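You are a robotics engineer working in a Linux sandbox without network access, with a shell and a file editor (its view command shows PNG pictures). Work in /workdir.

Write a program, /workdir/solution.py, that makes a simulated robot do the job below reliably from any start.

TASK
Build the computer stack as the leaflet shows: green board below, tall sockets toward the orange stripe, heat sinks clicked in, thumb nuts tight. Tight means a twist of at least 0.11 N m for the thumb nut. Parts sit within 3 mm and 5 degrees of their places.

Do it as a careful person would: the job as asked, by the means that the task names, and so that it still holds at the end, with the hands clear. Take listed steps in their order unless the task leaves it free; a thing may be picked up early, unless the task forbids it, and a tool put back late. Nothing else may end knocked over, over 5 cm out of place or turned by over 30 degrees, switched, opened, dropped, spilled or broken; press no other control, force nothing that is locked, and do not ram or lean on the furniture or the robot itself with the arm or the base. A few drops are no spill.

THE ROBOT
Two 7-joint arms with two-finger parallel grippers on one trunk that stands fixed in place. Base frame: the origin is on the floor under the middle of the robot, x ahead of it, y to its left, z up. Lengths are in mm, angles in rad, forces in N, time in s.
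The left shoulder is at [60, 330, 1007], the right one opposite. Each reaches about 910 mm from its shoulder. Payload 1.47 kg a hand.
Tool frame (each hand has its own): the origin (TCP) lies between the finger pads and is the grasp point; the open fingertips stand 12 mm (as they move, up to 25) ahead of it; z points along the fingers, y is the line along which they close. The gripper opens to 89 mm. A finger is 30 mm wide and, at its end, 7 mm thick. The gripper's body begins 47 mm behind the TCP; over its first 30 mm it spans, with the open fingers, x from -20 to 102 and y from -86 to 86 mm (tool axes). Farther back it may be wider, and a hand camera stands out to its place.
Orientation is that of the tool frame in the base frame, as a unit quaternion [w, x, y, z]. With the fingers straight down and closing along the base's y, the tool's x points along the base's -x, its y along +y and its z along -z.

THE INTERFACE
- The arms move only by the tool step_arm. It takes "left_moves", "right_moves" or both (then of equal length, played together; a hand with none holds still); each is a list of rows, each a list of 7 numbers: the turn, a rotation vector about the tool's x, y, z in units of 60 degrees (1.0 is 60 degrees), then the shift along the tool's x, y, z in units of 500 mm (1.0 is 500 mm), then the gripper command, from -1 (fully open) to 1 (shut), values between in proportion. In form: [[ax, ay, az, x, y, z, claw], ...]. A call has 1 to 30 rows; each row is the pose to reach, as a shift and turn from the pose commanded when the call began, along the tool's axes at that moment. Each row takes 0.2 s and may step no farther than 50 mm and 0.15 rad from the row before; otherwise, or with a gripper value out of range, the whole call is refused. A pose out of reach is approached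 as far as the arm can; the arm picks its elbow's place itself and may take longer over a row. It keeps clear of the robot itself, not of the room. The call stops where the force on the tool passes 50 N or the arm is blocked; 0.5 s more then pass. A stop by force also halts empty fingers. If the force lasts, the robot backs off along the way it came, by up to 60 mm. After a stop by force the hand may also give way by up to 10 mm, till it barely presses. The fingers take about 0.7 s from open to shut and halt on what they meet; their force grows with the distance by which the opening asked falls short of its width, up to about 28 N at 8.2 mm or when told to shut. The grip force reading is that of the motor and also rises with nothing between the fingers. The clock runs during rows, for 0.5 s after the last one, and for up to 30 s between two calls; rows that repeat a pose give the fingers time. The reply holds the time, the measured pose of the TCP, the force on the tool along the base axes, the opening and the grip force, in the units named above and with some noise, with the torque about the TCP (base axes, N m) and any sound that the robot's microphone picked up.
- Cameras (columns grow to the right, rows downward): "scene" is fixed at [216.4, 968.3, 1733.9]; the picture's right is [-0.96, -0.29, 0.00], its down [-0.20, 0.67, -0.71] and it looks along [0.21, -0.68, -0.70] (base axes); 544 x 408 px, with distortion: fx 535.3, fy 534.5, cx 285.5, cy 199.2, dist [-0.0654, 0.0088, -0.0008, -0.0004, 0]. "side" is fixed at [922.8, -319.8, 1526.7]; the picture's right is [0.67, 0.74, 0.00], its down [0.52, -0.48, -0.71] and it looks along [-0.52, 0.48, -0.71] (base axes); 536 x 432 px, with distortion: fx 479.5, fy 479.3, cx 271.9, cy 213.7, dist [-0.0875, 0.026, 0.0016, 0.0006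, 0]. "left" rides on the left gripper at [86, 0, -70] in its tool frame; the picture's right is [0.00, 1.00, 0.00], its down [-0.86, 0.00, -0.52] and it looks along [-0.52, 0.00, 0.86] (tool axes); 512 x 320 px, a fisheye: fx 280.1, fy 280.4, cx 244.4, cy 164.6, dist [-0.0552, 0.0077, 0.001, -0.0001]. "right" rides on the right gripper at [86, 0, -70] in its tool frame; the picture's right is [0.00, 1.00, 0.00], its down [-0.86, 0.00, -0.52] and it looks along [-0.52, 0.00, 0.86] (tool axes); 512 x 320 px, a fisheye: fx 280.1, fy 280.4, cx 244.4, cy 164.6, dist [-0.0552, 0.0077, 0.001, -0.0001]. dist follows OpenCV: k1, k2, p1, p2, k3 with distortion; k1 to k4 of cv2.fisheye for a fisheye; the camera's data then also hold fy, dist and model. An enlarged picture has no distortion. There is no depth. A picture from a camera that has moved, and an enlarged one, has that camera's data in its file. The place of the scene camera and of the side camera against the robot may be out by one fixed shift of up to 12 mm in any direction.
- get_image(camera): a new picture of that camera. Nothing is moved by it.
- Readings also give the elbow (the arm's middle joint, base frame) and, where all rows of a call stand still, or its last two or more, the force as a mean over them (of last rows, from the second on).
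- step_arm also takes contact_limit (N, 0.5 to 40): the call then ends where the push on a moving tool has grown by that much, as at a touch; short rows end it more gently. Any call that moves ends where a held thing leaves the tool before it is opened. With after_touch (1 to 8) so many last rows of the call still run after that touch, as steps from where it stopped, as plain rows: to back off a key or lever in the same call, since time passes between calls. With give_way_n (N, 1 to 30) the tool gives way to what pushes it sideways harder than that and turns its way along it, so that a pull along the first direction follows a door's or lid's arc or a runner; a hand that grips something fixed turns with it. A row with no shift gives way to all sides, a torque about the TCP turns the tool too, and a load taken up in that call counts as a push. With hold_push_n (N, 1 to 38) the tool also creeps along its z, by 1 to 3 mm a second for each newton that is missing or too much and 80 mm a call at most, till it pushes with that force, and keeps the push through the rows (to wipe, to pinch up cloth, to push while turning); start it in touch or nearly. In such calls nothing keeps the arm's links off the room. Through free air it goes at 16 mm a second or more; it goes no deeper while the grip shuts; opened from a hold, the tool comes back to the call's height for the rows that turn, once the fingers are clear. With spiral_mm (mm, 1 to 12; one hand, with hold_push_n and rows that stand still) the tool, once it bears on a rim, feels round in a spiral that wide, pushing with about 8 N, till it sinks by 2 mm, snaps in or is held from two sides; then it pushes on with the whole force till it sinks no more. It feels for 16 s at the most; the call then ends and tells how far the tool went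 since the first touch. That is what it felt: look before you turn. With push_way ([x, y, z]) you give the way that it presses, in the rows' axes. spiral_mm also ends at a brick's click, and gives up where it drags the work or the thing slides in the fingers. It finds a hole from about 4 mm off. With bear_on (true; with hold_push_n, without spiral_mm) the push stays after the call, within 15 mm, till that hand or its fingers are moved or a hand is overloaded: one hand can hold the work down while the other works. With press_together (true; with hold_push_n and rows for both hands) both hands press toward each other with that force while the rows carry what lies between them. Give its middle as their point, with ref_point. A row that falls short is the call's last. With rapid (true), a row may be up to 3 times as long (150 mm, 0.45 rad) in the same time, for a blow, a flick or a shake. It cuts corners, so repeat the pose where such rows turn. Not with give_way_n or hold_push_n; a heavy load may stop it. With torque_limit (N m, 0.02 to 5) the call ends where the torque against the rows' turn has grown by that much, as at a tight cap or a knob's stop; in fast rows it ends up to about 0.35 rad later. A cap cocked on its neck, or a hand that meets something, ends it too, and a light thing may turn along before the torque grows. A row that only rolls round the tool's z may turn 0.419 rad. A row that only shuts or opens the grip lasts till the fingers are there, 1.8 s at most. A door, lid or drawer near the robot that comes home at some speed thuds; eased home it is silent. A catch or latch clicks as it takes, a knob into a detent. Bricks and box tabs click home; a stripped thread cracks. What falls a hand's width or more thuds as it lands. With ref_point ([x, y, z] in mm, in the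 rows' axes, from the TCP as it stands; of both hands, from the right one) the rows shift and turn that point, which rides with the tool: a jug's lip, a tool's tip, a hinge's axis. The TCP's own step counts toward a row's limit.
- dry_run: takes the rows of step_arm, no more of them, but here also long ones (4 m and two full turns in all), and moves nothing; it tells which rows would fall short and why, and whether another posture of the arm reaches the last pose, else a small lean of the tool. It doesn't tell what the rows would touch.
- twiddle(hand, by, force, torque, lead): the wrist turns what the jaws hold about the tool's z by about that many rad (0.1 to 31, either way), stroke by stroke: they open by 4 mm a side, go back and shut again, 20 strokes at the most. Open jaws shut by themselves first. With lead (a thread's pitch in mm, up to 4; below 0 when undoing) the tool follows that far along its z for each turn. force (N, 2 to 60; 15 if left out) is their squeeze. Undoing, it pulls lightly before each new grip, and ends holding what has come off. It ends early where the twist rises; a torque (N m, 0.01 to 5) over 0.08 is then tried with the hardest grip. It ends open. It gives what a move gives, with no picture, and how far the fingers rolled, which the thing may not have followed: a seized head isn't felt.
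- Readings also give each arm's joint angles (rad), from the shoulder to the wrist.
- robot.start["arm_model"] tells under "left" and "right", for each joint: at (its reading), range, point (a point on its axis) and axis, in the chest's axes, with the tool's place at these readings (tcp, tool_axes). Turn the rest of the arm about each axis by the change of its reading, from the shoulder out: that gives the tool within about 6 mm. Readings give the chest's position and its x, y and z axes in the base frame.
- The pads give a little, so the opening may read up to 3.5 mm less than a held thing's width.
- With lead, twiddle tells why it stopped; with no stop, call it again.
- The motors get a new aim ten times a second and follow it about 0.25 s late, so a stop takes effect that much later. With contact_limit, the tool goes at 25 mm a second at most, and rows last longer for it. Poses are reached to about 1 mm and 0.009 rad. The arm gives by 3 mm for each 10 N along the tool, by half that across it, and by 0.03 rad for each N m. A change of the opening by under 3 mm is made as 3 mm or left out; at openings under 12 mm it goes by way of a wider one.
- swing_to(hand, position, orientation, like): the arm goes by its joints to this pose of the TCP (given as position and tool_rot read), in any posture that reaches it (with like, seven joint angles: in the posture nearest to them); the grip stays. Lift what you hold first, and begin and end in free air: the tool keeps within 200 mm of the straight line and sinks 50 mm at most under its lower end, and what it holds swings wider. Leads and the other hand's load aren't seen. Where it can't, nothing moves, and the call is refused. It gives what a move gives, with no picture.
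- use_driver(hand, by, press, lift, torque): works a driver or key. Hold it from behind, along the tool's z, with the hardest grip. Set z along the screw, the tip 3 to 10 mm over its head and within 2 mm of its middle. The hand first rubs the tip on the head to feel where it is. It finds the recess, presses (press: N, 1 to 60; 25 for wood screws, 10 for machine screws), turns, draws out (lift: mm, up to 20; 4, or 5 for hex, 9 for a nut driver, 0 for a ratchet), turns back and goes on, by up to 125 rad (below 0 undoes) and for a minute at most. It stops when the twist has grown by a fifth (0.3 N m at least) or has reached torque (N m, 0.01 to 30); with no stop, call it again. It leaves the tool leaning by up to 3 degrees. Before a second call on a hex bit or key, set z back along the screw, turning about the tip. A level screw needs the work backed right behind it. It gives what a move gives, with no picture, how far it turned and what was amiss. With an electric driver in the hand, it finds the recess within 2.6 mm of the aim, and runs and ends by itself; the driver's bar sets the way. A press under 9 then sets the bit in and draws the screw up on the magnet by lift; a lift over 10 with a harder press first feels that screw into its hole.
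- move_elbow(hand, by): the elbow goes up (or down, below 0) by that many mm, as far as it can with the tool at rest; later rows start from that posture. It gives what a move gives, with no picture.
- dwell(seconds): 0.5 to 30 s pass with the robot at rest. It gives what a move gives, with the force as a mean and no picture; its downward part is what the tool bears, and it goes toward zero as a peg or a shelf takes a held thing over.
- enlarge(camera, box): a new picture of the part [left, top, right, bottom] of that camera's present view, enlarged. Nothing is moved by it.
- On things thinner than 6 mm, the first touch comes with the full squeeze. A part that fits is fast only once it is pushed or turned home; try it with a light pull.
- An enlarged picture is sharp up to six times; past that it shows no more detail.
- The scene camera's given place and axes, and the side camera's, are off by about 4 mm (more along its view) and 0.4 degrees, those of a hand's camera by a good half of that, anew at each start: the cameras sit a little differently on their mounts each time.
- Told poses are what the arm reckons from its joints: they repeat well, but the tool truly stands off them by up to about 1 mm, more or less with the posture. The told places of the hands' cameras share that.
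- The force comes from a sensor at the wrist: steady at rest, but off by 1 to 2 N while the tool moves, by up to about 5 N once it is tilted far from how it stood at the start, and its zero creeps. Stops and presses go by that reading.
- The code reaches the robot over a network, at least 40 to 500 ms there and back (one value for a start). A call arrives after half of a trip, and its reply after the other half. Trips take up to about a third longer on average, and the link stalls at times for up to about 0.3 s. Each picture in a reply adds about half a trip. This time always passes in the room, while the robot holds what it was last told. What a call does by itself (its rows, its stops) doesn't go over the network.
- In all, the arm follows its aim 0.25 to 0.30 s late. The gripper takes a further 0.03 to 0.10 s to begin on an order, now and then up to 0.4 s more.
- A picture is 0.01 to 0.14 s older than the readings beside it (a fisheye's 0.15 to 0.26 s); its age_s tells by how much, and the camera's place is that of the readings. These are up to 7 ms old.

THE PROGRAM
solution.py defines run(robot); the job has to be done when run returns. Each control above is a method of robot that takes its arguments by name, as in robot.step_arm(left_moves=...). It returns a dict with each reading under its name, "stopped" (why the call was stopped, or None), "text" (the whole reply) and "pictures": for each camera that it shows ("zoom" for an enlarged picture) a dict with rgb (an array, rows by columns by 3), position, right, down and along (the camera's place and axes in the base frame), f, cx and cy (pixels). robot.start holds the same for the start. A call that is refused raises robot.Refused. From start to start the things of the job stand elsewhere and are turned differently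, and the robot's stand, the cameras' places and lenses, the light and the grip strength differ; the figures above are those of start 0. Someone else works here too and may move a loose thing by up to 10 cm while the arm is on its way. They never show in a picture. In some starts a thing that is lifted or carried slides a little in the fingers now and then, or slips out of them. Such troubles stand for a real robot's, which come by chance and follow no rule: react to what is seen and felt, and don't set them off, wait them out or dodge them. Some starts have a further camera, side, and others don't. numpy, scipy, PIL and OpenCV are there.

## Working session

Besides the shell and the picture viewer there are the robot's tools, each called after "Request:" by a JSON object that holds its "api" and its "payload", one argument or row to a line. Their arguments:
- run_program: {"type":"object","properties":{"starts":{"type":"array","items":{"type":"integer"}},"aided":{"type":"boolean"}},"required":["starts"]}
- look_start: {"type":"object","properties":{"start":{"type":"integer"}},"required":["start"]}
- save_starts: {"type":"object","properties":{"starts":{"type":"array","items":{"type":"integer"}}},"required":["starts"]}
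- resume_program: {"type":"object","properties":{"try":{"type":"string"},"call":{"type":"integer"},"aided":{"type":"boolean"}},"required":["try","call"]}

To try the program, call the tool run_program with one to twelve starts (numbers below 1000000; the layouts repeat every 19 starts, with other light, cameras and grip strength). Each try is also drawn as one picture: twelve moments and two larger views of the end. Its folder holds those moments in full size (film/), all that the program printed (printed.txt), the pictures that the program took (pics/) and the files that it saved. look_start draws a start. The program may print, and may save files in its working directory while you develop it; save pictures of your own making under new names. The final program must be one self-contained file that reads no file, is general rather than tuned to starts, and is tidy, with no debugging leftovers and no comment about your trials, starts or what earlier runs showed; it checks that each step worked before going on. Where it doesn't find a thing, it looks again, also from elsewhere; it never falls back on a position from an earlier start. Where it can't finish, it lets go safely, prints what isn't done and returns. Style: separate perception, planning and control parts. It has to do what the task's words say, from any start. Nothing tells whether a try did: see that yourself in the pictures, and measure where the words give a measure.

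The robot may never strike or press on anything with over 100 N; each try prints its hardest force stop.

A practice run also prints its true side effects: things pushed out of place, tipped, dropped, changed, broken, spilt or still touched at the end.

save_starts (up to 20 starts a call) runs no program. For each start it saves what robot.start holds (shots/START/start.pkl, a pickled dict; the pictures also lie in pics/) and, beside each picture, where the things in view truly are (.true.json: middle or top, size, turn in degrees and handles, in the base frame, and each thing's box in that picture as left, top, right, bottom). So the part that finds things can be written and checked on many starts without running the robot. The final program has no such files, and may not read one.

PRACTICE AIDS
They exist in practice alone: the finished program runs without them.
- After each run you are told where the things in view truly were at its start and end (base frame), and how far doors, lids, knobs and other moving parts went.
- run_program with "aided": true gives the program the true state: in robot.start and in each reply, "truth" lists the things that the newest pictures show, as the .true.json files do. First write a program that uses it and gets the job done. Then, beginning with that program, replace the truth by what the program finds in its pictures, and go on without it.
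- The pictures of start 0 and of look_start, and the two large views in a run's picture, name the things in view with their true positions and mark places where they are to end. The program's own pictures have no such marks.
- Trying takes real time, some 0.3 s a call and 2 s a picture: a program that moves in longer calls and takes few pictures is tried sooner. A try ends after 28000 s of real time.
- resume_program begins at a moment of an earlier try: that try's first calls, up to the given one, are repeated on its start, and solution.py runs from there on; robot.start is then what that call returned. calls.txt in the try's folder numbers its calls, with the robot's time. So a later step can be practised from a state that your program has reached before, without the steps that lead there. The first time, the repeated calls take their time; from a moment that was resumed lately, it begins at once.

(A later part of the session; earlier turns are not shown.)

```bash
cd /workdir; cat runs/007_start0/printed.txt | cut -c1-330
```

```text
roll 2.204 2.2183711785659828 (np.float64(0.41735657198944737), np.float64(0.002867428597462678))
roll -0.003 -6.837742836873153e-17 (np.float64(0.648704200191113), np.float64(0.007494290954405112))
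roll -2.222 -2.2183711785659828 (np.float64(0.9983875864633794), np.float64(0.0031215558977752476))
roll -0.899 -0.9176123471570935 (np.float64(0.614042320197406), np.float64(0.004035241508662441))
roll 1.695 1.442723678993834 (np.float64(0.43620303323854004), np.float64(0.0040035407589352635))
[432.16 106.01 739.3 ] [ -0.02  -0.01 138.47] 0.7986996749187297 [ 1.42  0.91 -2.54] [-0.01 -0.01  0.14]
find  [387. 251. 757.] [  0.   0. -92.] 0.0
     39.4 left play 5 {'contact_limit': 5} z [387.1 250.5 774.8] F [-0.6  0.   0. ] T [-0.01 -0.08  0.  ] w 69.9  {}
find  [387. 251. 757.] [  0.   0. -92.] 0.0
shut 58.1 27.9 [ 0.5 -0.3  0.7]
held [ 0.35 -0.11 18.  ] [ 179.67   -0.16 -179.94]
lifted [-0.3 -0.1 -0.5]
find  [387.4 251.4 796.9] [  0.   0. -92.] 0.0
held [ 0.35 -0.11 18.  ] [ 179.67   -0.16 -179.94]
find  [431.57 106.52 829.1 ] [  0.33   0.04 138.  ] 0.0
held [ 0.35 -0.11 18.  ] [ 179.67   -0.16 -179.94]
find base [432. 106. 740.] [  0.   0. 138.] 0.0
at entry [-0.21  0.07 44.8 ] [0.29 0.15 0.  ]
     62.8 left play 18 {'contact_limit': 6} z [431.9 106.  789.7] F [-0.2 -0.3 -0.2] T [ 0.04 -0.02  0.  ] w 58.1  {}
     65.3 left play 6 {'contact_limit': 6} z [432.4 106.4 779.8] F [ 0.  -0.3  0.5] T [ 0.01 -0.03  0.  ] w 58.1 stopped in row 6 (left hand): the force on the tool changed by as much as was asked; the commanded pose now li {'stopped in row 6 (left hand)': "the force on the tool changed by as much as was asked; the commanded pos
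down [-0.32 -0.54 -0.2 ] [ 0.12 -0.04 -0.15]
find  [432. 106. 762.] [  0.   0. 138.] 0.0
board in base [ 0.  0. 22.] [0. 0. 0.]
find  [512. -11. 740.] [  0.   0. 131.] 0.0
     79.4 left play 5 {'contact_limit': 5} z [511.6 -11.7 772. ] F [-0.3 -0.3  0.4] T [ 0.05 -0.04  0.  ] w 40.0  {}
find  [512. -11. 740.] [  0.   0. 131.] 0.0
shut 28.1 28.1 [ 0.  -0.1  0.2]
held [ 0.15  0.24 32.3 ] [-179.88   -0.32  -89.89]
lifted [-0.4 -0.1 -0.1]
find  [512.02 -11.96 779.9 ] [  0.04   0.11 131.  ] 0.0
held [ 0.15  0.24 32.3 ] [-179.88   -0.32  -89.89]
find  [432.16 106.72 793.7 ] [ 0.07 -0.19 47.94] 0.0
held [ 0.15  0.24 32.3 ] [-179.88   -0.32  -89.89]
find base [432. 106. 740.] [  0.   0. 138.] 0.0
at entry [-0.02 -0.1   5.8 ] [ 0.07 -0.19 -0.06]
     98.0 left play 4 {'contact_limit': 6} z [431.9 105.6 799.6] F [-0.3  0.1  0. ] T [ 0.   -0.03  0.  ] w 28.1 stopped in row 4 (left hand): the force on the tool changed by as much as was asked; the commanded pose now li {'stopped in row 4 (left hand)': "the force on the tool changed by as much as was asked; the commanded pos
down [-0.31 -0.37  2.  ] [ 0.07 -0.19 -0.06]
     100.6 left play 8 {'hold_push_n': 10} z [432.2 105.7 799.1] F [-3.7  3.2 11.1] T [ 0.1   0.02 -0.03] w 28.1  {}
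push [-0.27 -0.48  1.5 ] [0.16 0.22 0.05]
     103.0 left play 8 {'hold_push_n': 18} z [432.4 106.  798.7] F [-6.2  4.8 17.9] T [ 0.15  0.14 -0.05] w 28.1  {}
push [ 0.09 -0.42  1.1 ] [0.16 0.22 0.05]
     105.4 left play 8 {'hold_push_n': 26} z [432.3 106.1 797.6] F [-11.    6.5  26. ] T [ 0.13  0.17 -0.01] w 28.1  {'heard': 'snap'}
push [ 0.04 -0.31  0.  ] [0.12 0.32 0.2 ]
[-2.8  2.3  9.2]
find  [432.  106.  765.3] [ 0.  0. 48.] 0.0
sink in base [ 0.   0.  25.3] [  0.   0. -90.]
find  [434. -23. 748.] [0. 0. 0.] 0.0
     120.0 left play 4 {'contact_limit': 5} z [433.7 -22.8 791.7] F [-0.4 -0.2  0.4] T [ 0.02 -0.05  0.  ] w 22.7  {}
find  [434. -23. 748.] [0. 0. 0.] 0.0
shut 11.1 27.6 [ 0.2  0.2 -0.1]
held [ 0.3  -0.04 44.2 ] [-179.89   -0.01    9.76]
lifted [-0.3  0.1  0. ]
find  [434.28 -22.94 787.7 ] [0.34 0.03 0.  ] 0.0
held [ 0.3  -0.04 44.2 ] [-179.89   -0.01    9.76]
find  [387.29 114.81 829.9 ] [ 0.01 -0.11  0.  ] 0.0
held [ 0.3  -0.04 44.2 ] [-179.89   -0.01    9.76]
find base [432. 106. 740.] [  0.   0. 138.] 0.0
at entry [ 0.27 -0.16 43.4 ] [-0.13  0.22 -0.  ]
     136.2 left play 18 {'contact_limit': 6} z [387.1 114.1 815.7] F [-0.2  0.   0.3] T [ 0.   -0.04  0.01] w 11.1  {}
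     138.0 left play 5 {'contact_limit': 6} z [386.6 113.9 807.7] F [-1.1 -0.2  5. ] T [0.   0.01 0.01] w 11.1  {}
down [ 0.13 -0.43 -0.1 ] [-0.09 -0.24  0.  ]
find  [390. -31. 748.] [0. 0. 0.] 0.0
     150.9 left play 5 {'contact_limit': 5} z [389.5 -31.2 791.2] F [-0.7  0.   0.1] T [ 0.  -0.1  0. ] w 24.0  {}
find  [390. -31. 748.] [0. 0. 0.] 0.0
shut 11.1 27.7 [-0.1  0.1 -0.1]
held [-0.62 -0.49 43.3 ] [-179.9    -0.12   10.1 ]
lifted [-0.3 -0.2 -0.1]
find  [390.01 -30.69 788.  ] [-0.11 -0.01 -0.  ] 0.0
held [-0.62 -0.49 43.3 ] [-179.9    -0.12   10.1 ]
find  [444.53  62.02 829.8 ] [-0.24  0.09 -0.  ] 0.0
held [-0.62 -0.49 43.3 ] [-179.9    -0.12   10.1 ]
find base [432. 106. 740.] [  0.   0. 138.] 0.0
at entry [ 0.35  0.15 43.  ] [ 0.02 -0.23  0.  ]
     172.8 left play 18 {'contact_limit': 6} z [445.4  61.7 815.2] F [-0.3  0.1  0.2] T [ 0.03 -0.07  0.  ] w 11.1  {}
     174.6 left play 5 {'contact_limit': 6} z [445.9  61.7 806.6] F [-2.   1.5  4.8] T [ 0.02 -0.01  0.01] w 11.1  {}
down [ 0.21 -0.17 -0.3 ] [-0.13  0.22 -0.  ]
find  [347. -38. 748.] [0. 0. 0.] 0.0
     187.1 left play 5 {'contact_limit': 5} z [347.2 -38.5 791.5] F [-0.4 -0.2  0.5] T [ 0.05 -0.05  0.  ] w 21.3  {}
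find  [347. -38. 748.] [0. 0. 0.] 0.0
shut 11.1 27.9 [0.  0.3 0. ]
held [ 0.07  0.29 44.  ] [179.77   0.02   9.98]
lifted [-0.1 -0.1  0.1]
find  [346.8 -38.  788.1] [0. 0. 0.] 0.0
held [ 0.07  0.29 44.  ] [179.77   0.02   9.98]
find  [477.2  97.6 829.7] [ 0.  0. -0.] 0.0
held [ 0.07  0.29 44.  ] [179.77   0.02   9.98]
find base [432. 106. 740.] [  0.   0. 138.] 0.0
at entry [-0.14  0.16 43.4 ] [ 0.  0. -0.]
     204.4 left play 18 {'contact_limit': 6} z [476.9  97.8 815.5] F [-0.5  0.3  0.1] T [ 0.   -0.07  0.01] w 11.1  {}
     206.2 left play 5 {'contact_limit': 6} z [477.4  97.7 807.4] F [-0.9  0.5  3.8] T [0.04 0.06 0.01] w 11.1  {}
down [ 0.37 -0.15 -0.2 ] [-0.01  0.11  0.  ]
find  [304. -46. 748.] [0. 0. 0.] 0.0
     219.0 left play 4 {'contact_limit': 5} z [304.2 -46.2 792.3] F [-0.3  0.   0.4] T [ 0.   -0.03  0.  ] w 24.0  {}
find  [304. -46. 748.] [0. 0. 0.] 0.0
shut 11.1 27.7 [0.  0.  0.1]
held [-0.26 -0.15 44.5 ] [179.88  -0.1    9.98]
lifted [-0.2  0.2 -0.2]
find  [303.9 -46.4 787.6] [0. 0. 0.] 0.0
held [-0.26 -0.15 44.5 ] [179.88  -0.1    9.98]
find  [419.91 150.39 829.6 ] [-0.01  0.11  0.  ] 0.0
held [-0.26 -0.15 44.5 ] [179.88  -0.1    9.98]
find base [432. 106. 740.] [  0.   0. 138.] 0.0
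at entry [ 0.62  0.47 43.1 ] [-0.  0.  0.]
     241.5 left play 18 {'contact_limit': 6} z [418.6 149.6 815.6] F [-0.4  0.1  0.1] T [ 0.01 -0.08  0.  ] w 11.1  {}
     243.4 left play 5 {'contact_limit': 6} z [419.8 150.  807.8] F [-1.9  0.6  4.4] T [ 0.05 -0.01  0.01] w 11.1  {}
down [ 0.43  0.26 -0.3 ] [-0.01  0.11  0.  ]
find  [487. 248. 757.] [  0.   0. -92.] 0.0
     257.1 left play 5 {'contact_limit': 5} z [487.  248.1 774.5] F [ 0.3  0.3 -0.2] T [-0.04  0.05  0.01] w 69.9  {}
find  [487. 248. 757.] [  0.   0. -92.] 0.0
shut 58.1 27.6 [-0.2 -0.1 -0.1]
held [-0.05  0.   17.9 ] [-180.      0.16 -179.94]
lifted [-0.1 -0.1 -0.2]
find  [487.5 247.5 797.4] [  0.   0. -92.] 0.0
held [-0.05  0.   17.9 ] [-180.      0.16 -179.94]
find  [431.52 106.67 830.3 ] [  0.03   0.09 138.11] 0.0
held [-0.05  0.   17.9 ] [-180.      0.16 -179.94]
find base [432. 106. 740.] [  0.   0. 138.] 0.0
at entry [ 0.4   0.13 13.5 ] [0.03 0.09 0.11]
     280.5 left play 8 {'contact_limit': 6} z [432.4 105.8 811.4] F [-0.2  0.1  0.1] T [-0.01 -0.02  0.01] w 58.1 stopped in row 8 (left hand): the force on the tool changed by as much as was asked; the commanded pose now li {'stopped in row 8 (left hand)': "the force on the tool changed by as much as was asked; the commanded po
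down [-0.37 -0.04 -0.1 ] [ 0.26 -0.19 -0.36]
find  [432.  106.  793.6] [  0.   0. 138.] 0.0
board in base [ 0.   0.  53.6] [0. 0. 0.]
find  [638. 115. 740.] [  0.   0. -76.] 0.0
     296.8 left play 5 {'contact_limit': 5} z [638.2 114.7 772.4] F [-0.2  0.  -0.3] T [ 0.   -0.01  0.01] w 40.0  {}
find  [638. 115. 740.] [  0.   0. -76.] 0.0
shut 28.1 28.3 [0.  0.  0.1]
held [ 0.17 -0.27 32.7 ] [-180.      0.    179.65]
lifted [-0.4 -0.1  0. ]
find  [638.2 114.3 779.5] [  0.   0. -76.] 0.0
held [ 0.17 -0.27 32.7 ] [-180.      0.    179.65]
find  [431.98 106.22 825.8 ] [  0.11   0.04 138.15] 0.0
held [ 0.17 -0.27 32.7 ] [-180.      0.    179.65]
find base [432. 106. 740.] [  0.   0. 138.] 0.0
at entry [-0.27 -0.27  5.  ] [0.11 0.04 0.05]
     314.1 left play 4 {'contact_limit': 6} z [432.  106.2 831.2] F [-0.4 -0.1  0.2] T [ 0.04 -0.02  0.01] w 28.1 stopped in row 4 (left hand): the force on the tool changed by as much as was asked; the commanded pose now li {'stopped in row 4 (left hand)': "the force on the tool changed by as much as was asked; the commanded po
down [-0.1  -0.44  1.6 ] [-0.04  0.11  0.15]
     316.6 left play 8 {'hold_push_n': 10} z [432.4 106.  830.7] F [-2.2  1.6  9.6] T [0.04 0.03 0.05] w 28.1  {}
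push [-0.51 -0.62  1.1 ] [-0.15  0.07 -0.21]
     319.0 left play 8 {'hold_push_n': 18} z [432.4 105.8 830.6] F [-5.9  3.8 18.1] T [0.11 0.09 0.09] w 28.1  {}
push [-0.68 -0.55  1.  ] [-0.3   0.13 -0.1 ]
     321.4 left play 8 {'hold_push_n': 26} z [432.7 105.8 829.1] F [-10.4   5.2  26.4] T [0.1  0.24 0.13] w 28.1  {'heard': 'snap'}
push [-0.89 -0.61 -0.5 ] [-0.04  0.11 -0.1 ]
[-2.1  1.2  9.7]
find  [432.  106.  796.9] [  0.   0. 138.] 0.0
sink in base [ 0.   0.  56.9] [0. 0. 0.]
find  [442. -69. 748.] [0. 0. 0.] 0.0
     336.0 left play 5 {'contact_limit': 5} z [441.5 -69.3 789.4] F [-0.3 -0.1  0.4] T [ 0.02 -0.03  0.  ] w 30.8  {}
find  [442. -69. 748.] [0. 0. 0.] 0.0
shut 18.9 27.8 [0.  0.  0.1]
held [-0.33  0.19 41.4 ] [-179.78   -0.13    9.98]
lifted [ 0.  -0.1 -0.3]
find  [442.1 -69.3 788.7] [0. 0. 0.] 0.0
held [-0.33  0.19 41.4 ] [-179.78   -0.13    9.98]
find  [387.3 114.5 829.4] [-0.  0. -0.] 0.0
held [-0.33  0.19 41.4 ] [-179.78   -0.13    9.98]
find base [432. 106. 740.] [  0.   0. 138.] 0.0
at entry [ 0.24 -0.06 12.2 ] [0. 0. 0.]
     360.9 left play 8 {'contact_limit': 6} z [387.6 114.7 841.6] F [-0.2 -0.9  0.3] T [ 0.04 -0.02  0.01] w 18.9 stopped in row 6 (left hand): the force on the tool changed by as much as was asked; the commanded pose now li {'stopped in row 6 (left hand)': "the force on the tool changed by as much as was asked; the commanded po
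down [0.36 0.03 5.  ] [-0.01  0.11  0.11]
t: 379.8
left_position: [386.9, 114.5, 840.7]
left_tool_rot: [-0.004, -0.088, 0.996, 0.001]
left_ft_force: [-0.3, 0.0, 0.0]
left_mean force: [-0.37, -0.07, -0.07]
left_torque: [0.02, -0.03, 0.0]
left_width: 28.9
left_grasp_force: 0.0
left_joint angles: [0.724, -0.045, -0.143, 2.494, -0.007, 0.7, -2.377]
left_elbow: [94.1, 310.0, 1301.9]
right_position: [349.8, -400.2, 1050.0]
right_tool_rot: [0.003, 0.706, 0.708, 0.0]
right_ft_force: [-0.5, 0.5, 0.7]
right_mean force: [-0.57, 0.62, 0.64]
right_torque: [-0.09, -0.07, -0.01]
right_width: 88.8
right_grasp_force: 0.1
right_joint angles: [0.674, -0.827, -0.611, 2.334, -0.44, 1.536, -1.326]
right_elbow: [-67.0, -470.0, 1237.0]
chest position: [0.1, 0.1, 1006.9]
chest axes: [[1.0, 0.0, 0.0], [0.0, 1.0, 0.0], [0.0, 0.0, 1.0]]
fingers rolled: 6.283
strokes: 3
nut [-0.1   0.54  4.1 ] [   0.14   -0.33 -179.89]
find  [386.96 114.26 800.2 ] [0. 0. 0.] 0.0
     450.4 left twiddle 0 1 z [385.9 114.2 838.4] F [ 0.2 -0.3  0. ] T [0.05 0.05 0.01] w 28.9  {'fingers rolled': 19.199, 'strokes': 7}
nut [-0.85  0.16  1.8 ] [  0.17  -0.12 159.8 ] -2.744
find  [386.1  114.42 797.  ] [  0.17  -0.12 159.8 ] 0.0
     505.7 left twiddle 0 1 z [385.8 114.3 837.2] F [-0.2 -0.3  0.2] T [ 0.06 -0.01  0.01] w 28.9 the twist at the wrist rose to the torque asked for {'fingers rolled': 11.484, 'strokes': 6}
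nut [-1.36  0.67  0.6 ] [  -0.25    0.17 -133.52] -1.581
find  [385.6  114.93 795.8 ] [  -0.25    0.17 -133.52] 0.0
find base [432. 106. 740.] [  0.   0. 138.] 0.0
find  [398. -76. 748.] [0. 0. 0.] 0.0
     520.5 left play 5 {'contact_limit': 5} z [397.5 -75.6 789.8] F [-0.1 -0.7  0.2] T [0.12 0.02 0.01] w 32.1  {}
find  [398. -76. 748.] [0. 0. 0.] 0.0
shut 18.9 28.7 [ 0.1  0.2 -0.1]
held [ 0.51 -0.6  41.  ] [-179.89   -0.01    9.98]
lifted [-0.1 -0.4  0.1]
find  [397.5 -76.1 788.3] [0. 0. 0.] 0.0
held [ 0.51 -0.6  41.  ] [-179.89   -0.01    9.98]
find  [445.2   62.18 829.8 ] [ 0.11  0.01 -0.23] 0.0
held [ 0.51 -0.6  41.  ] [-179.89   -0.01    9.98]
find base [432. 106. 740.] [  0.   0. 138.] 0.0
at entry [-0.33 -0.49 11.3 ] [ 0.11  0.01 -0.11]
     546.2 left play 7 {'contact_limit': 6} z [445.1  61.2 845.3] F [-0.2  0.   0.6] T [0.05 0.   0.01] w 18.9 stopped in row 5 (left hand): the force on the tool changed by as much as was asked; the commanded pose now li {'stopped in row 5 (left hand)': "the force on the tool changed by as much as was asked; the commanded pose 
down [ 0.68 -0.51  9.1 ] [-0.33 -0.15 -0.23]
t: 549.6
left_position: [444.6, 57.1, 847.7]
left_tool_rot: [0.009, 1.0, -0.005, 0.001]
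left_ft_force: [-0.8, 0.0, -0.4]
left_torque: [0.07, -0.1, 0.01]
left_width: 0.0
left_grasp_force: 22.2
left_joint angles: [0.394, 0.169, 0.222, 2.213, -0.035, 0.752, 0.628]
left_elbow: [147.9, 281.1, 1287.2]
right_position: [349.9, -400.2, 1050.0]
right_tool_rot: [0.003, 0.706, 0.708, 0.0]
right_ft_force: [-0.6, 0.6, 0.9]
right_torque: [-0.11, -0.11, 0.01]
right_width: 88.8
right_grasp_force: 0.0
right_joint angles: [0.672, -0.827, -0.611, 2.334, -0.44, 1.536, -1.328]
right_elbow: [-67.0, -470.0, 1237.0]
chest position: [0.3, 0.2, 1006.9]
chest axes: [[1.0, 0.0, -0.0002], [0.0, 1.0, -0.0001], [0.0002, 0.0001, 1.0]]
heard: thud, thud
stops so far: 1, the hardest at 50 N
stopped: the force on the tool passed its limit at 50 N (the readings are from after the stop); the commanded pose is now the measured one
fingers rolled: 0.175
strokes: 1
nut [ 0.27 -5.11 11.5 ] [ -0.88  -0.29 -10.55]
find  [444.92  62.07 800.2 ] [0. 0. 0.] 0.0
     552.4 left twiddle 0 1 z [444.2  57.1 848.2] F [-0.2 -0.5  0.1] T [ 0.09 -0.02  0.01] w 0.0 the jaws are shut, and hold nothing {'stops so far': '1, the hardest at 50 N', 'fingers rolled': 0.0, 'strokes': 0}
nut [-0.13 -5.11 12.  ] [ -0.88  -0.29 -10.55] 0.627
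find  [444.79  56.96 807.2 ] [ -0.88  -0.29 -10.55] 0.0
find base [432. 106. 740.] [  0.   0. 138.] 0.0
```

```bash
cd /workdir; wc -l src/*.py dev/*.py; cat src/a_geometry.py src/b_parts.py
```

```text
  207 src/a_geometry.py
  116 src/b_parts.py
  199 src/c_picture.py
   59 src/e_planning.py
   90 src/f_control.py
   69 dev/common.py
   62 dev/dims.py
   33 dev/dims2.py
   13 dev/e1.py
   27 dev/e2.py
   15 dev/e3.py
   48 dev/e4.py
   89 dev/e5.py
   25 dev/lib.py
    8 dev/log.py
   21 dev/m1.py
   16 dev/mont.py
   18 dev/t1.py
 1115 total
"""Builds the computer stack: board, heat sink, sleeves, board, heat sink, thumb nuts.

Lengths are in mm, angles in rad, forces in N. Poses are 4 x 4 matrices.
"""
import itertools
from dataclasses import dataclass, field

import cv2
import numpy as np
from scipy.spatial.transform import Rotation


# ======================================================================================
# Geometry
# ======================================================================================

def make_pose(shift=(0, 0, 0), turn=(0, 0, 0)):
    """The pose with this origin and this rotation vector."""
    pose = np.eye(4)
    pose[:3, :3] = cv2.Rodrigues(np.array(turn, float))[0]
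    pose[:3, 3] = shift
    return pose


def flat_pose(x, y, z, yaw=0.0):
    return make_pose((x, y, z), (0, 0, yaw))


def shifted(pose, shift):
    """The pose moved along the base axes."""
    return make_pose(shift) @ pose


def raised(pose, height):
    return shifted(pose, (0, 0, height))


def inverse(pose):
    result = np.eye(4)
    result[:3, :3] = pose[:3, :3].T
    result[:3, 3] = -pose[:3, :3].T @ pose[:3, 3]
    return result


def apply(pose, points):
    return np.asarray(points, float) @ pose[:3, :3].T + pose[:3, 3]


def turn_of(pose):
    return Rotation.from_matrix(pose[:3, :3]).as_rotvec()


def yaw_of(pose):
    return np.arctan2(pose[1, 0], pose[0, 0])


def tilt_of(pose):
    return np.arccos(np.clip(pose[2, 2], -1, 1))


def wrap(angle):
    return (angle + np.pi) % (2 * np.pi) - np.pi


def unit(vectors):
    return vectors / (np.linalg.norm(vectors, axis=-1, keepdims=True) + 1e-12)


def gap(a, b):
    """Distance and angle between two poses."""
    step = inverse(a) @ b
    return np.linalg.norm(step[:3, 3]), np.linalg.norm(turn_of(step))


def flat_distance(a, b):
    return np.linalg.norm(a[:2, 3] - b[:2, 3])


def rectangle(xs, ys):
    return np.array([(xs[0], ys[0]), (xs[1], ys[0]), (xs[1], ys[1]), (xs[0], ys[1])], float)


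def ring(radius, count, phase=0.0):
    angles = phase + 2 * np.pi * np.arange(count) / count
    return radius * np.stack([np.cos(angles), np.sin(angles)], axis=1)


class Shape:
    """A rigid thing as boxes and upright cylinders, with points along the edges that show."""

    UP = np.array([0.0, 0.0, 1.0])

    def __init__(self, spacing):
        self.spacing = spacing
        self.boxes = np.zeros((0, 2, 3))
        self.cylinders = []
        self.edges = np.zeros((0, 4, 3))    # point, tangent, normals of the two faces

    def _add(self, *columns):
        rows = np.stack(np.broadcast_arrays(*(np.asarray(c, float) for c in columns)), axis=1)
        self.edges = np.concatenate([self.edges, rows])

    def line(self, start, end, face_a=UP, face_b=UP, inset=0.0):
        start, end = np.array(start, float), np.array(end, float)
        length = np.linalg.norm(end - start) - 2 * inset
        count = max(1, round(length / self.spacing))
        way = unit(end - start)
        steps = inset + length * (np.arange(count) + 0.5) / count
        self._add(start + steps[:, None] * way, way, face_a, face_b)

    def outline(self, corners, z, walls=False, inset=0.0, face=UP):
        """A level polygon, anticlockwise: a painted one, or the rim of a prism."""
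        for start, end in zip(corners, np.roll(corners, -1, axis=0)):
            side = np.cross(unit(np.append(end - start, 0)), self.UP)
            self.line((*start, z), (*end, z), face, side if walls else face, inset)

    def posts(self, corners, zs):
        """The upright edges of a prism."""
        sides = unit(np.roll(corners, -1, axis=0) - corners)[:, ::-1] * (1, -1)
        for corner, before, after in zip(corners, np.roll(sides, 1, axis=0), sides):
            self.line((*corner, zs[0]), (*corner, zs[1]), (*before, 0), (*after, 0))

    def circle(self, x, y, z, radius, wall=False, face=UP):
        count = max(16, round(2 * np.pi * radius / self.spacing))
        out = np.pad(ring(1.0, count), ((0, 0), (0, 1)))
        self._add((x, y, z) + radius * out, np.cross(self.UP, out), face, out if wall else face)

    def solid(self, xs, ys, zs):
        """A box that hides what is behind it and brings no edges of its own."""
        self.boxes = np.concatenate([self.boxes, np.array([xs, ys, zs], float).T[None]])

    def box(self, xs, ys, zs, inset=0.0, foot=False, posts=False):
        corners = rectangle(xs, ys)
        self.solid(xs, ys, zs)
        self.outline(corners, zs[1], True, inset)
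        if foot:
            self.outline(corners, zs[0], True, inset, -self.UP)
        if posts:
            self.posts(corners, zs)

    def cylinder(self, x, y, radius, zs, top=True, foot=False):
        self.cylinders.append((x, y, radius, *zs))
        if top:
            self.circle(x, y, zs[1], radius, True)
        if foot:
            self.circle(x, y, zs[0], radius, True, -self.UP)

    def facing(self, eye):
        """Points and tangents of the edges and outlines that face an eye."""
        sight = unit(eye - self.edges[:, 0])
        front = np.einsum("nfi,ni->nf", self.edges[:, 2:], sight).max(axis=1) > 0.05
        points, tangents = [self.edges[front, 0]], [self.edges[front, 1]]
        for x, y, radius, low, high in self.cylinders:
            toward = eye[:2] - (x, y)
            distance = np.linalg.norm(toward)
            if distance < max(2 * radius, 0.2 * abs(eye[2] - high)):
                continue
            heights = np.arange(low + self.spacing / 2, high, self.spacing)
            for side in (-1, 1):
                angle = np.arctan2(toward[1], toward[0]) + side * np.arccos(radius / distance)
                foot = (x + radius * np.cos(angle), y + radius * np.sin(angle), 0)
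                points.append(foot + heights[:, None] * self.UP)
                tangents.append(np.tile(self.UP, (len(heights), 1)))
        return np.concatenate(points), np.concatenate(tangents)

    def hides(self, eye, points, grow):
        """Which points the solids, grown by this much, hide from an eye."""
        sight = eye - points
        sight[np.abs(sight) < 1e-9] = 1e-9
        near = (self.boxes[:, 0] - grow - points[:, None]) / sight[:, None]
        far = (self.boxes[:, 1] + grow - points[:, None]) / sight[:, None]
        enter = np.maximum(np.minimum(near, far).max(axis=2), 0)
        leave = np.minimum(np.maximum(near, far).min(axis=2), 1)
        hidden = (enter < leave).any(axis=1)
        for x, y, radius, low, high in self.cylinders:
            ends = (np.array([[low - grow], [high + grow]]) - points[:, 2]) / sight[:, 2]
            enter, leave = np.maximum(ends.min(axis=0), 0), np.minimum(ends.max(axis=0), 1)
            offset = points[:, :2] - (x, y)
            closest = -(offset * sight[:, :2]).sum(axis=1) / (sight[:, :2] ** 2).sum(axis=1)
            passing = offset + np.clip(closest, enter, leave)[:, None] * sight[:, :2]
            hidden |= (enter < leave) & (np.linalg.norm(passing, axis=1) < radius + grow)
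        return hidden

    def distance(self, points):
        """Distance of each point from the nearest solid; negative inside."""
        middle, half = self.boxes.mean(axis=1), (self.boxes[:, 1] - self.boxes[:, 0]) / 2
        excesses = [np.abs(points[:, None] - middle) - half] if len(middle) else []
        for x, y, radius, low, high in self.cylinders:
            radial = np.linalg.norm(points[:, :2] - (x, y), axis=1) - radius
            axial = np.abs(points[:, 2] - (low + high) / 2) - (high - low) / 2
            excesses.append(np.stack([radial, axial], axis=1)[:, None])
        distances = [np.linalg.norm(np.maximum(e, 0), axis=2) + np.minimum(e.max(axis=2), 0)
                     for e in excesses]
        return np.concatenate(distances, axis=1).min(axis=1)

    def bounds(self):
        corners = [self.boxes.reshape(-1, 3)]
        corners += [[(x - r, y - r, low), (x + r, y + r, high)]
                    for x, y, r, low, high in self.cylinders]
        corners = np.concatenate(corners)
        return corners.min(axis=0), corners.max(axis=0)

    def corners(self, margin=0.0):
        low, high = self.bounds()
        return np.array(list(itertools.product(*zip(low - margin, high + margin))))


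# ======================================================================================
# The parts of the kit. Each has its origin under its middle; +x is the sockets' end of a
# board and the stripe's end of the base.
# ======================================================================================

STUDS = [(39.0, 24.0), (-39.0, 24.0), (-39.0, -24.0), (39.0, -24.0)]
PLATE_TOP, STANDOFF_TOP, STUD_TOP = 12.0, 22.0, 64.8
BOARD_TOP, DIE_TOP, FRAME_TOP, SOCKET_TOP = 1.6, 3.3, 7.0, 15.8
SINK_WIDTH, SINK_HEIGHT = 28.0, 16.0
SLEEVE_WIDTH, SLEEVE_HEIGHT = 11.0, 30.0
NUT_WIDTH, NUT_HEIGHT, NUT_NECK = 19.0, 24.0, 14.0
REST_TOP, HOLDER_TOP = 17.0, 8.0
PEG_ROWS = {"sleeve": 23.0, "nut": -23.0}
PEG_COLUMNS = (-66.0, -22.0, 22.0, 66.0)


def base_shape():
    shape = Shape(1.5)
    shape.box((-61.7, 61.7), (-45.7, 45.7), (0, PLATE_TOP - 0.2), inset=3)
    shape.outline(rectangle((54, 58), (-22, 22)), PLATE_TOP)
    for x, y in STUDS:
        standoff = ring(4.5, 6, np.pi / 2) + (x, y)
        shape.outline(standoff, STANDOFF_TOP, walls=True)
        shape.outline(standoff, PLATE_TOP, walls=True, face=-Shape.UP)
        shape.posts(standoff, (PLATE_TOP, STANDOFF_TOP))
        shape.solid((x - 3.4, x + 3.4), (y - 2.6, y + 2.6), (PLATE_TOP, STANDOFF_TOP))
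        shape.cylinder(x, y, 2.45, (STANDOFF_TOP, STUD_TOP - 1.2), top=False)
        shape.circle(x, y, STUD_TOP, 1.45)
    return shape


def board_shape():
    shape = Shape(1.5)
    shape.box((-44, 44), (-29, 29), (0, BOARD_TOP), inset=3, foot=True)
    for x, y in STUDS:
        shape.circle(x, y, BOARD_TOP, 3.0)
        shape.circle(x, y, BOARD_TOP, 4.6)
    outer, inner = (-16.5, 16.5), (-14.25, 14.25)
    shape.outline(rectangle(outer, outer), FRAME_TOP, walls=True, inset=1)
    shape.outline(rectangle(inner, inner), FRAME_TOP, inset=1)
    for wall in ((outer[0], inner[0]), (inner[1], outer[1])):
        shape.solid(wall, outer, (BOARD_TOP, FRAME_TOP))
        shape.solid(outer, wall, (BOARD_TOP, FRAME_TOP))
    shape.box((-9, 9), (-9, 9), (BOARD_TOP, DIE_TOP))
    shape.box((-36, -23), (-7, 7), (BOARD_TOP, 2.8))
    shape.box((-26, 26), (23.5, 28.2), (BOARD_TOP, 9.7))
    for xs in ((-17.4, -2.6), (2.6, 17.4)):
        shape.box(xs, (-29, -20), (BOARD_TOP, 7.4), posts=True)
    shape.box((25, 44.9), (-15.5, 0.5), (BOARD_TOP, 14.8), posts=True)
    shape.box((28, 44.9), (2, 15.5), (BOARD_TOP, SOCKET_TOP), posts=True)
    return shape


def sink_shape():
    shape = Shape(3.0)
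    sides, fin, web = (-SINK_WIDTH / 2, SINK_WIDTH / 2), 3.0, 4.0
    shape.solid(sides, sides, (0, web))
    shape.outline(rectangle(sides, sides), 0.3, walls=True, face=-Shape.UP)
    shape.posts(rectangle(sides, sides), (0, SINK_HEIGHT))
    starts = np.linspace(sides[0], sides[1] - fin, 6)
    for x, y in itertools.product(starts, starts):
        shape.box((x, x + fin), (y, y + fin), (web, SINK_HEIGHT))
    return shape


def sleeve_shape():
    shape = Shape(0.8)
    shape.cylinder(0, 0, SLEEVE_WIDTH / 2, (0, SLEEVE_HEIGHT), foot=True)
    shape.circle(0, 0, SLEEVE_HEIGHT, 2.7)
    return shape


def nut_shape():
    shape = Shape(0.8)
    shape.cylinder(0, 0, 4.9, (0, NUT_NECK), top=False, foot=True)
    shape.cylinder(0, 0, NUT_WIDTH / 2 - 0.2, (NUT_NECK, NUT_HEIGHT), foot=True)
    shape.circle(0, 0, NUT_HEIGHT, 2.7)
    return shape


def holder_shape():
    shape = Shape(3.0)
    shape.box((-41.8, 41.8), (-85.8, 85.8), (0, HOLDER_TOP), inset=2)
    return shape


BASE, BOARD, SINK, SLEEVE, NUT, HOLDER = (
    base_shape(), board_shape(), sink_shape(), sleeve_shape(), nut_shape(), holder_shape())

FULL_OPENING = 88.8


def fingertip(opening):
    """How far the fingertips stand ahead of the TCP."""
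    return float(np.interp(opening, (12.7, 26.7, 44.0, 58.1, 75.9, 88.8),
                           (24.8, 24.5, 23.2, 21.0, 16.5, 11.6)))


def hand_shape(opening):
    """The gripper with its camera, in the tool frame."""
    shape, half, tip = Shape(4.0), opening / 2, fingertip(opening)
    for side in (-1, 1):
        for width, inner, outer, zs in ((15, 0, 7, (tip - 10, tip)),
                                        (15, 0, 13, (tip - 40, tip - 10)),
                                        (15, 0, 20, (tip - 52, tip - 40)),
                                        (8, 0, 46, (tip - 85, tip - 52))):
            shape.box((-width, width), sorted((side * (half + inner), side * (half + outer))), zs,
                      foot=True, posts=True)
    for xs, ys, zs in (((-30, 30), (-53, 53), (-150, -47)),
                       ((-58, -30), (-20, 20), (-118, -72)),
                       ((68, 104), (-16, 16), (-92, -54)),
                       ((-55, 55), (-55, 55), (-290, -150))):
        shape.box(xs, ys, zs, foot=True, posts=True)
    return shape
```

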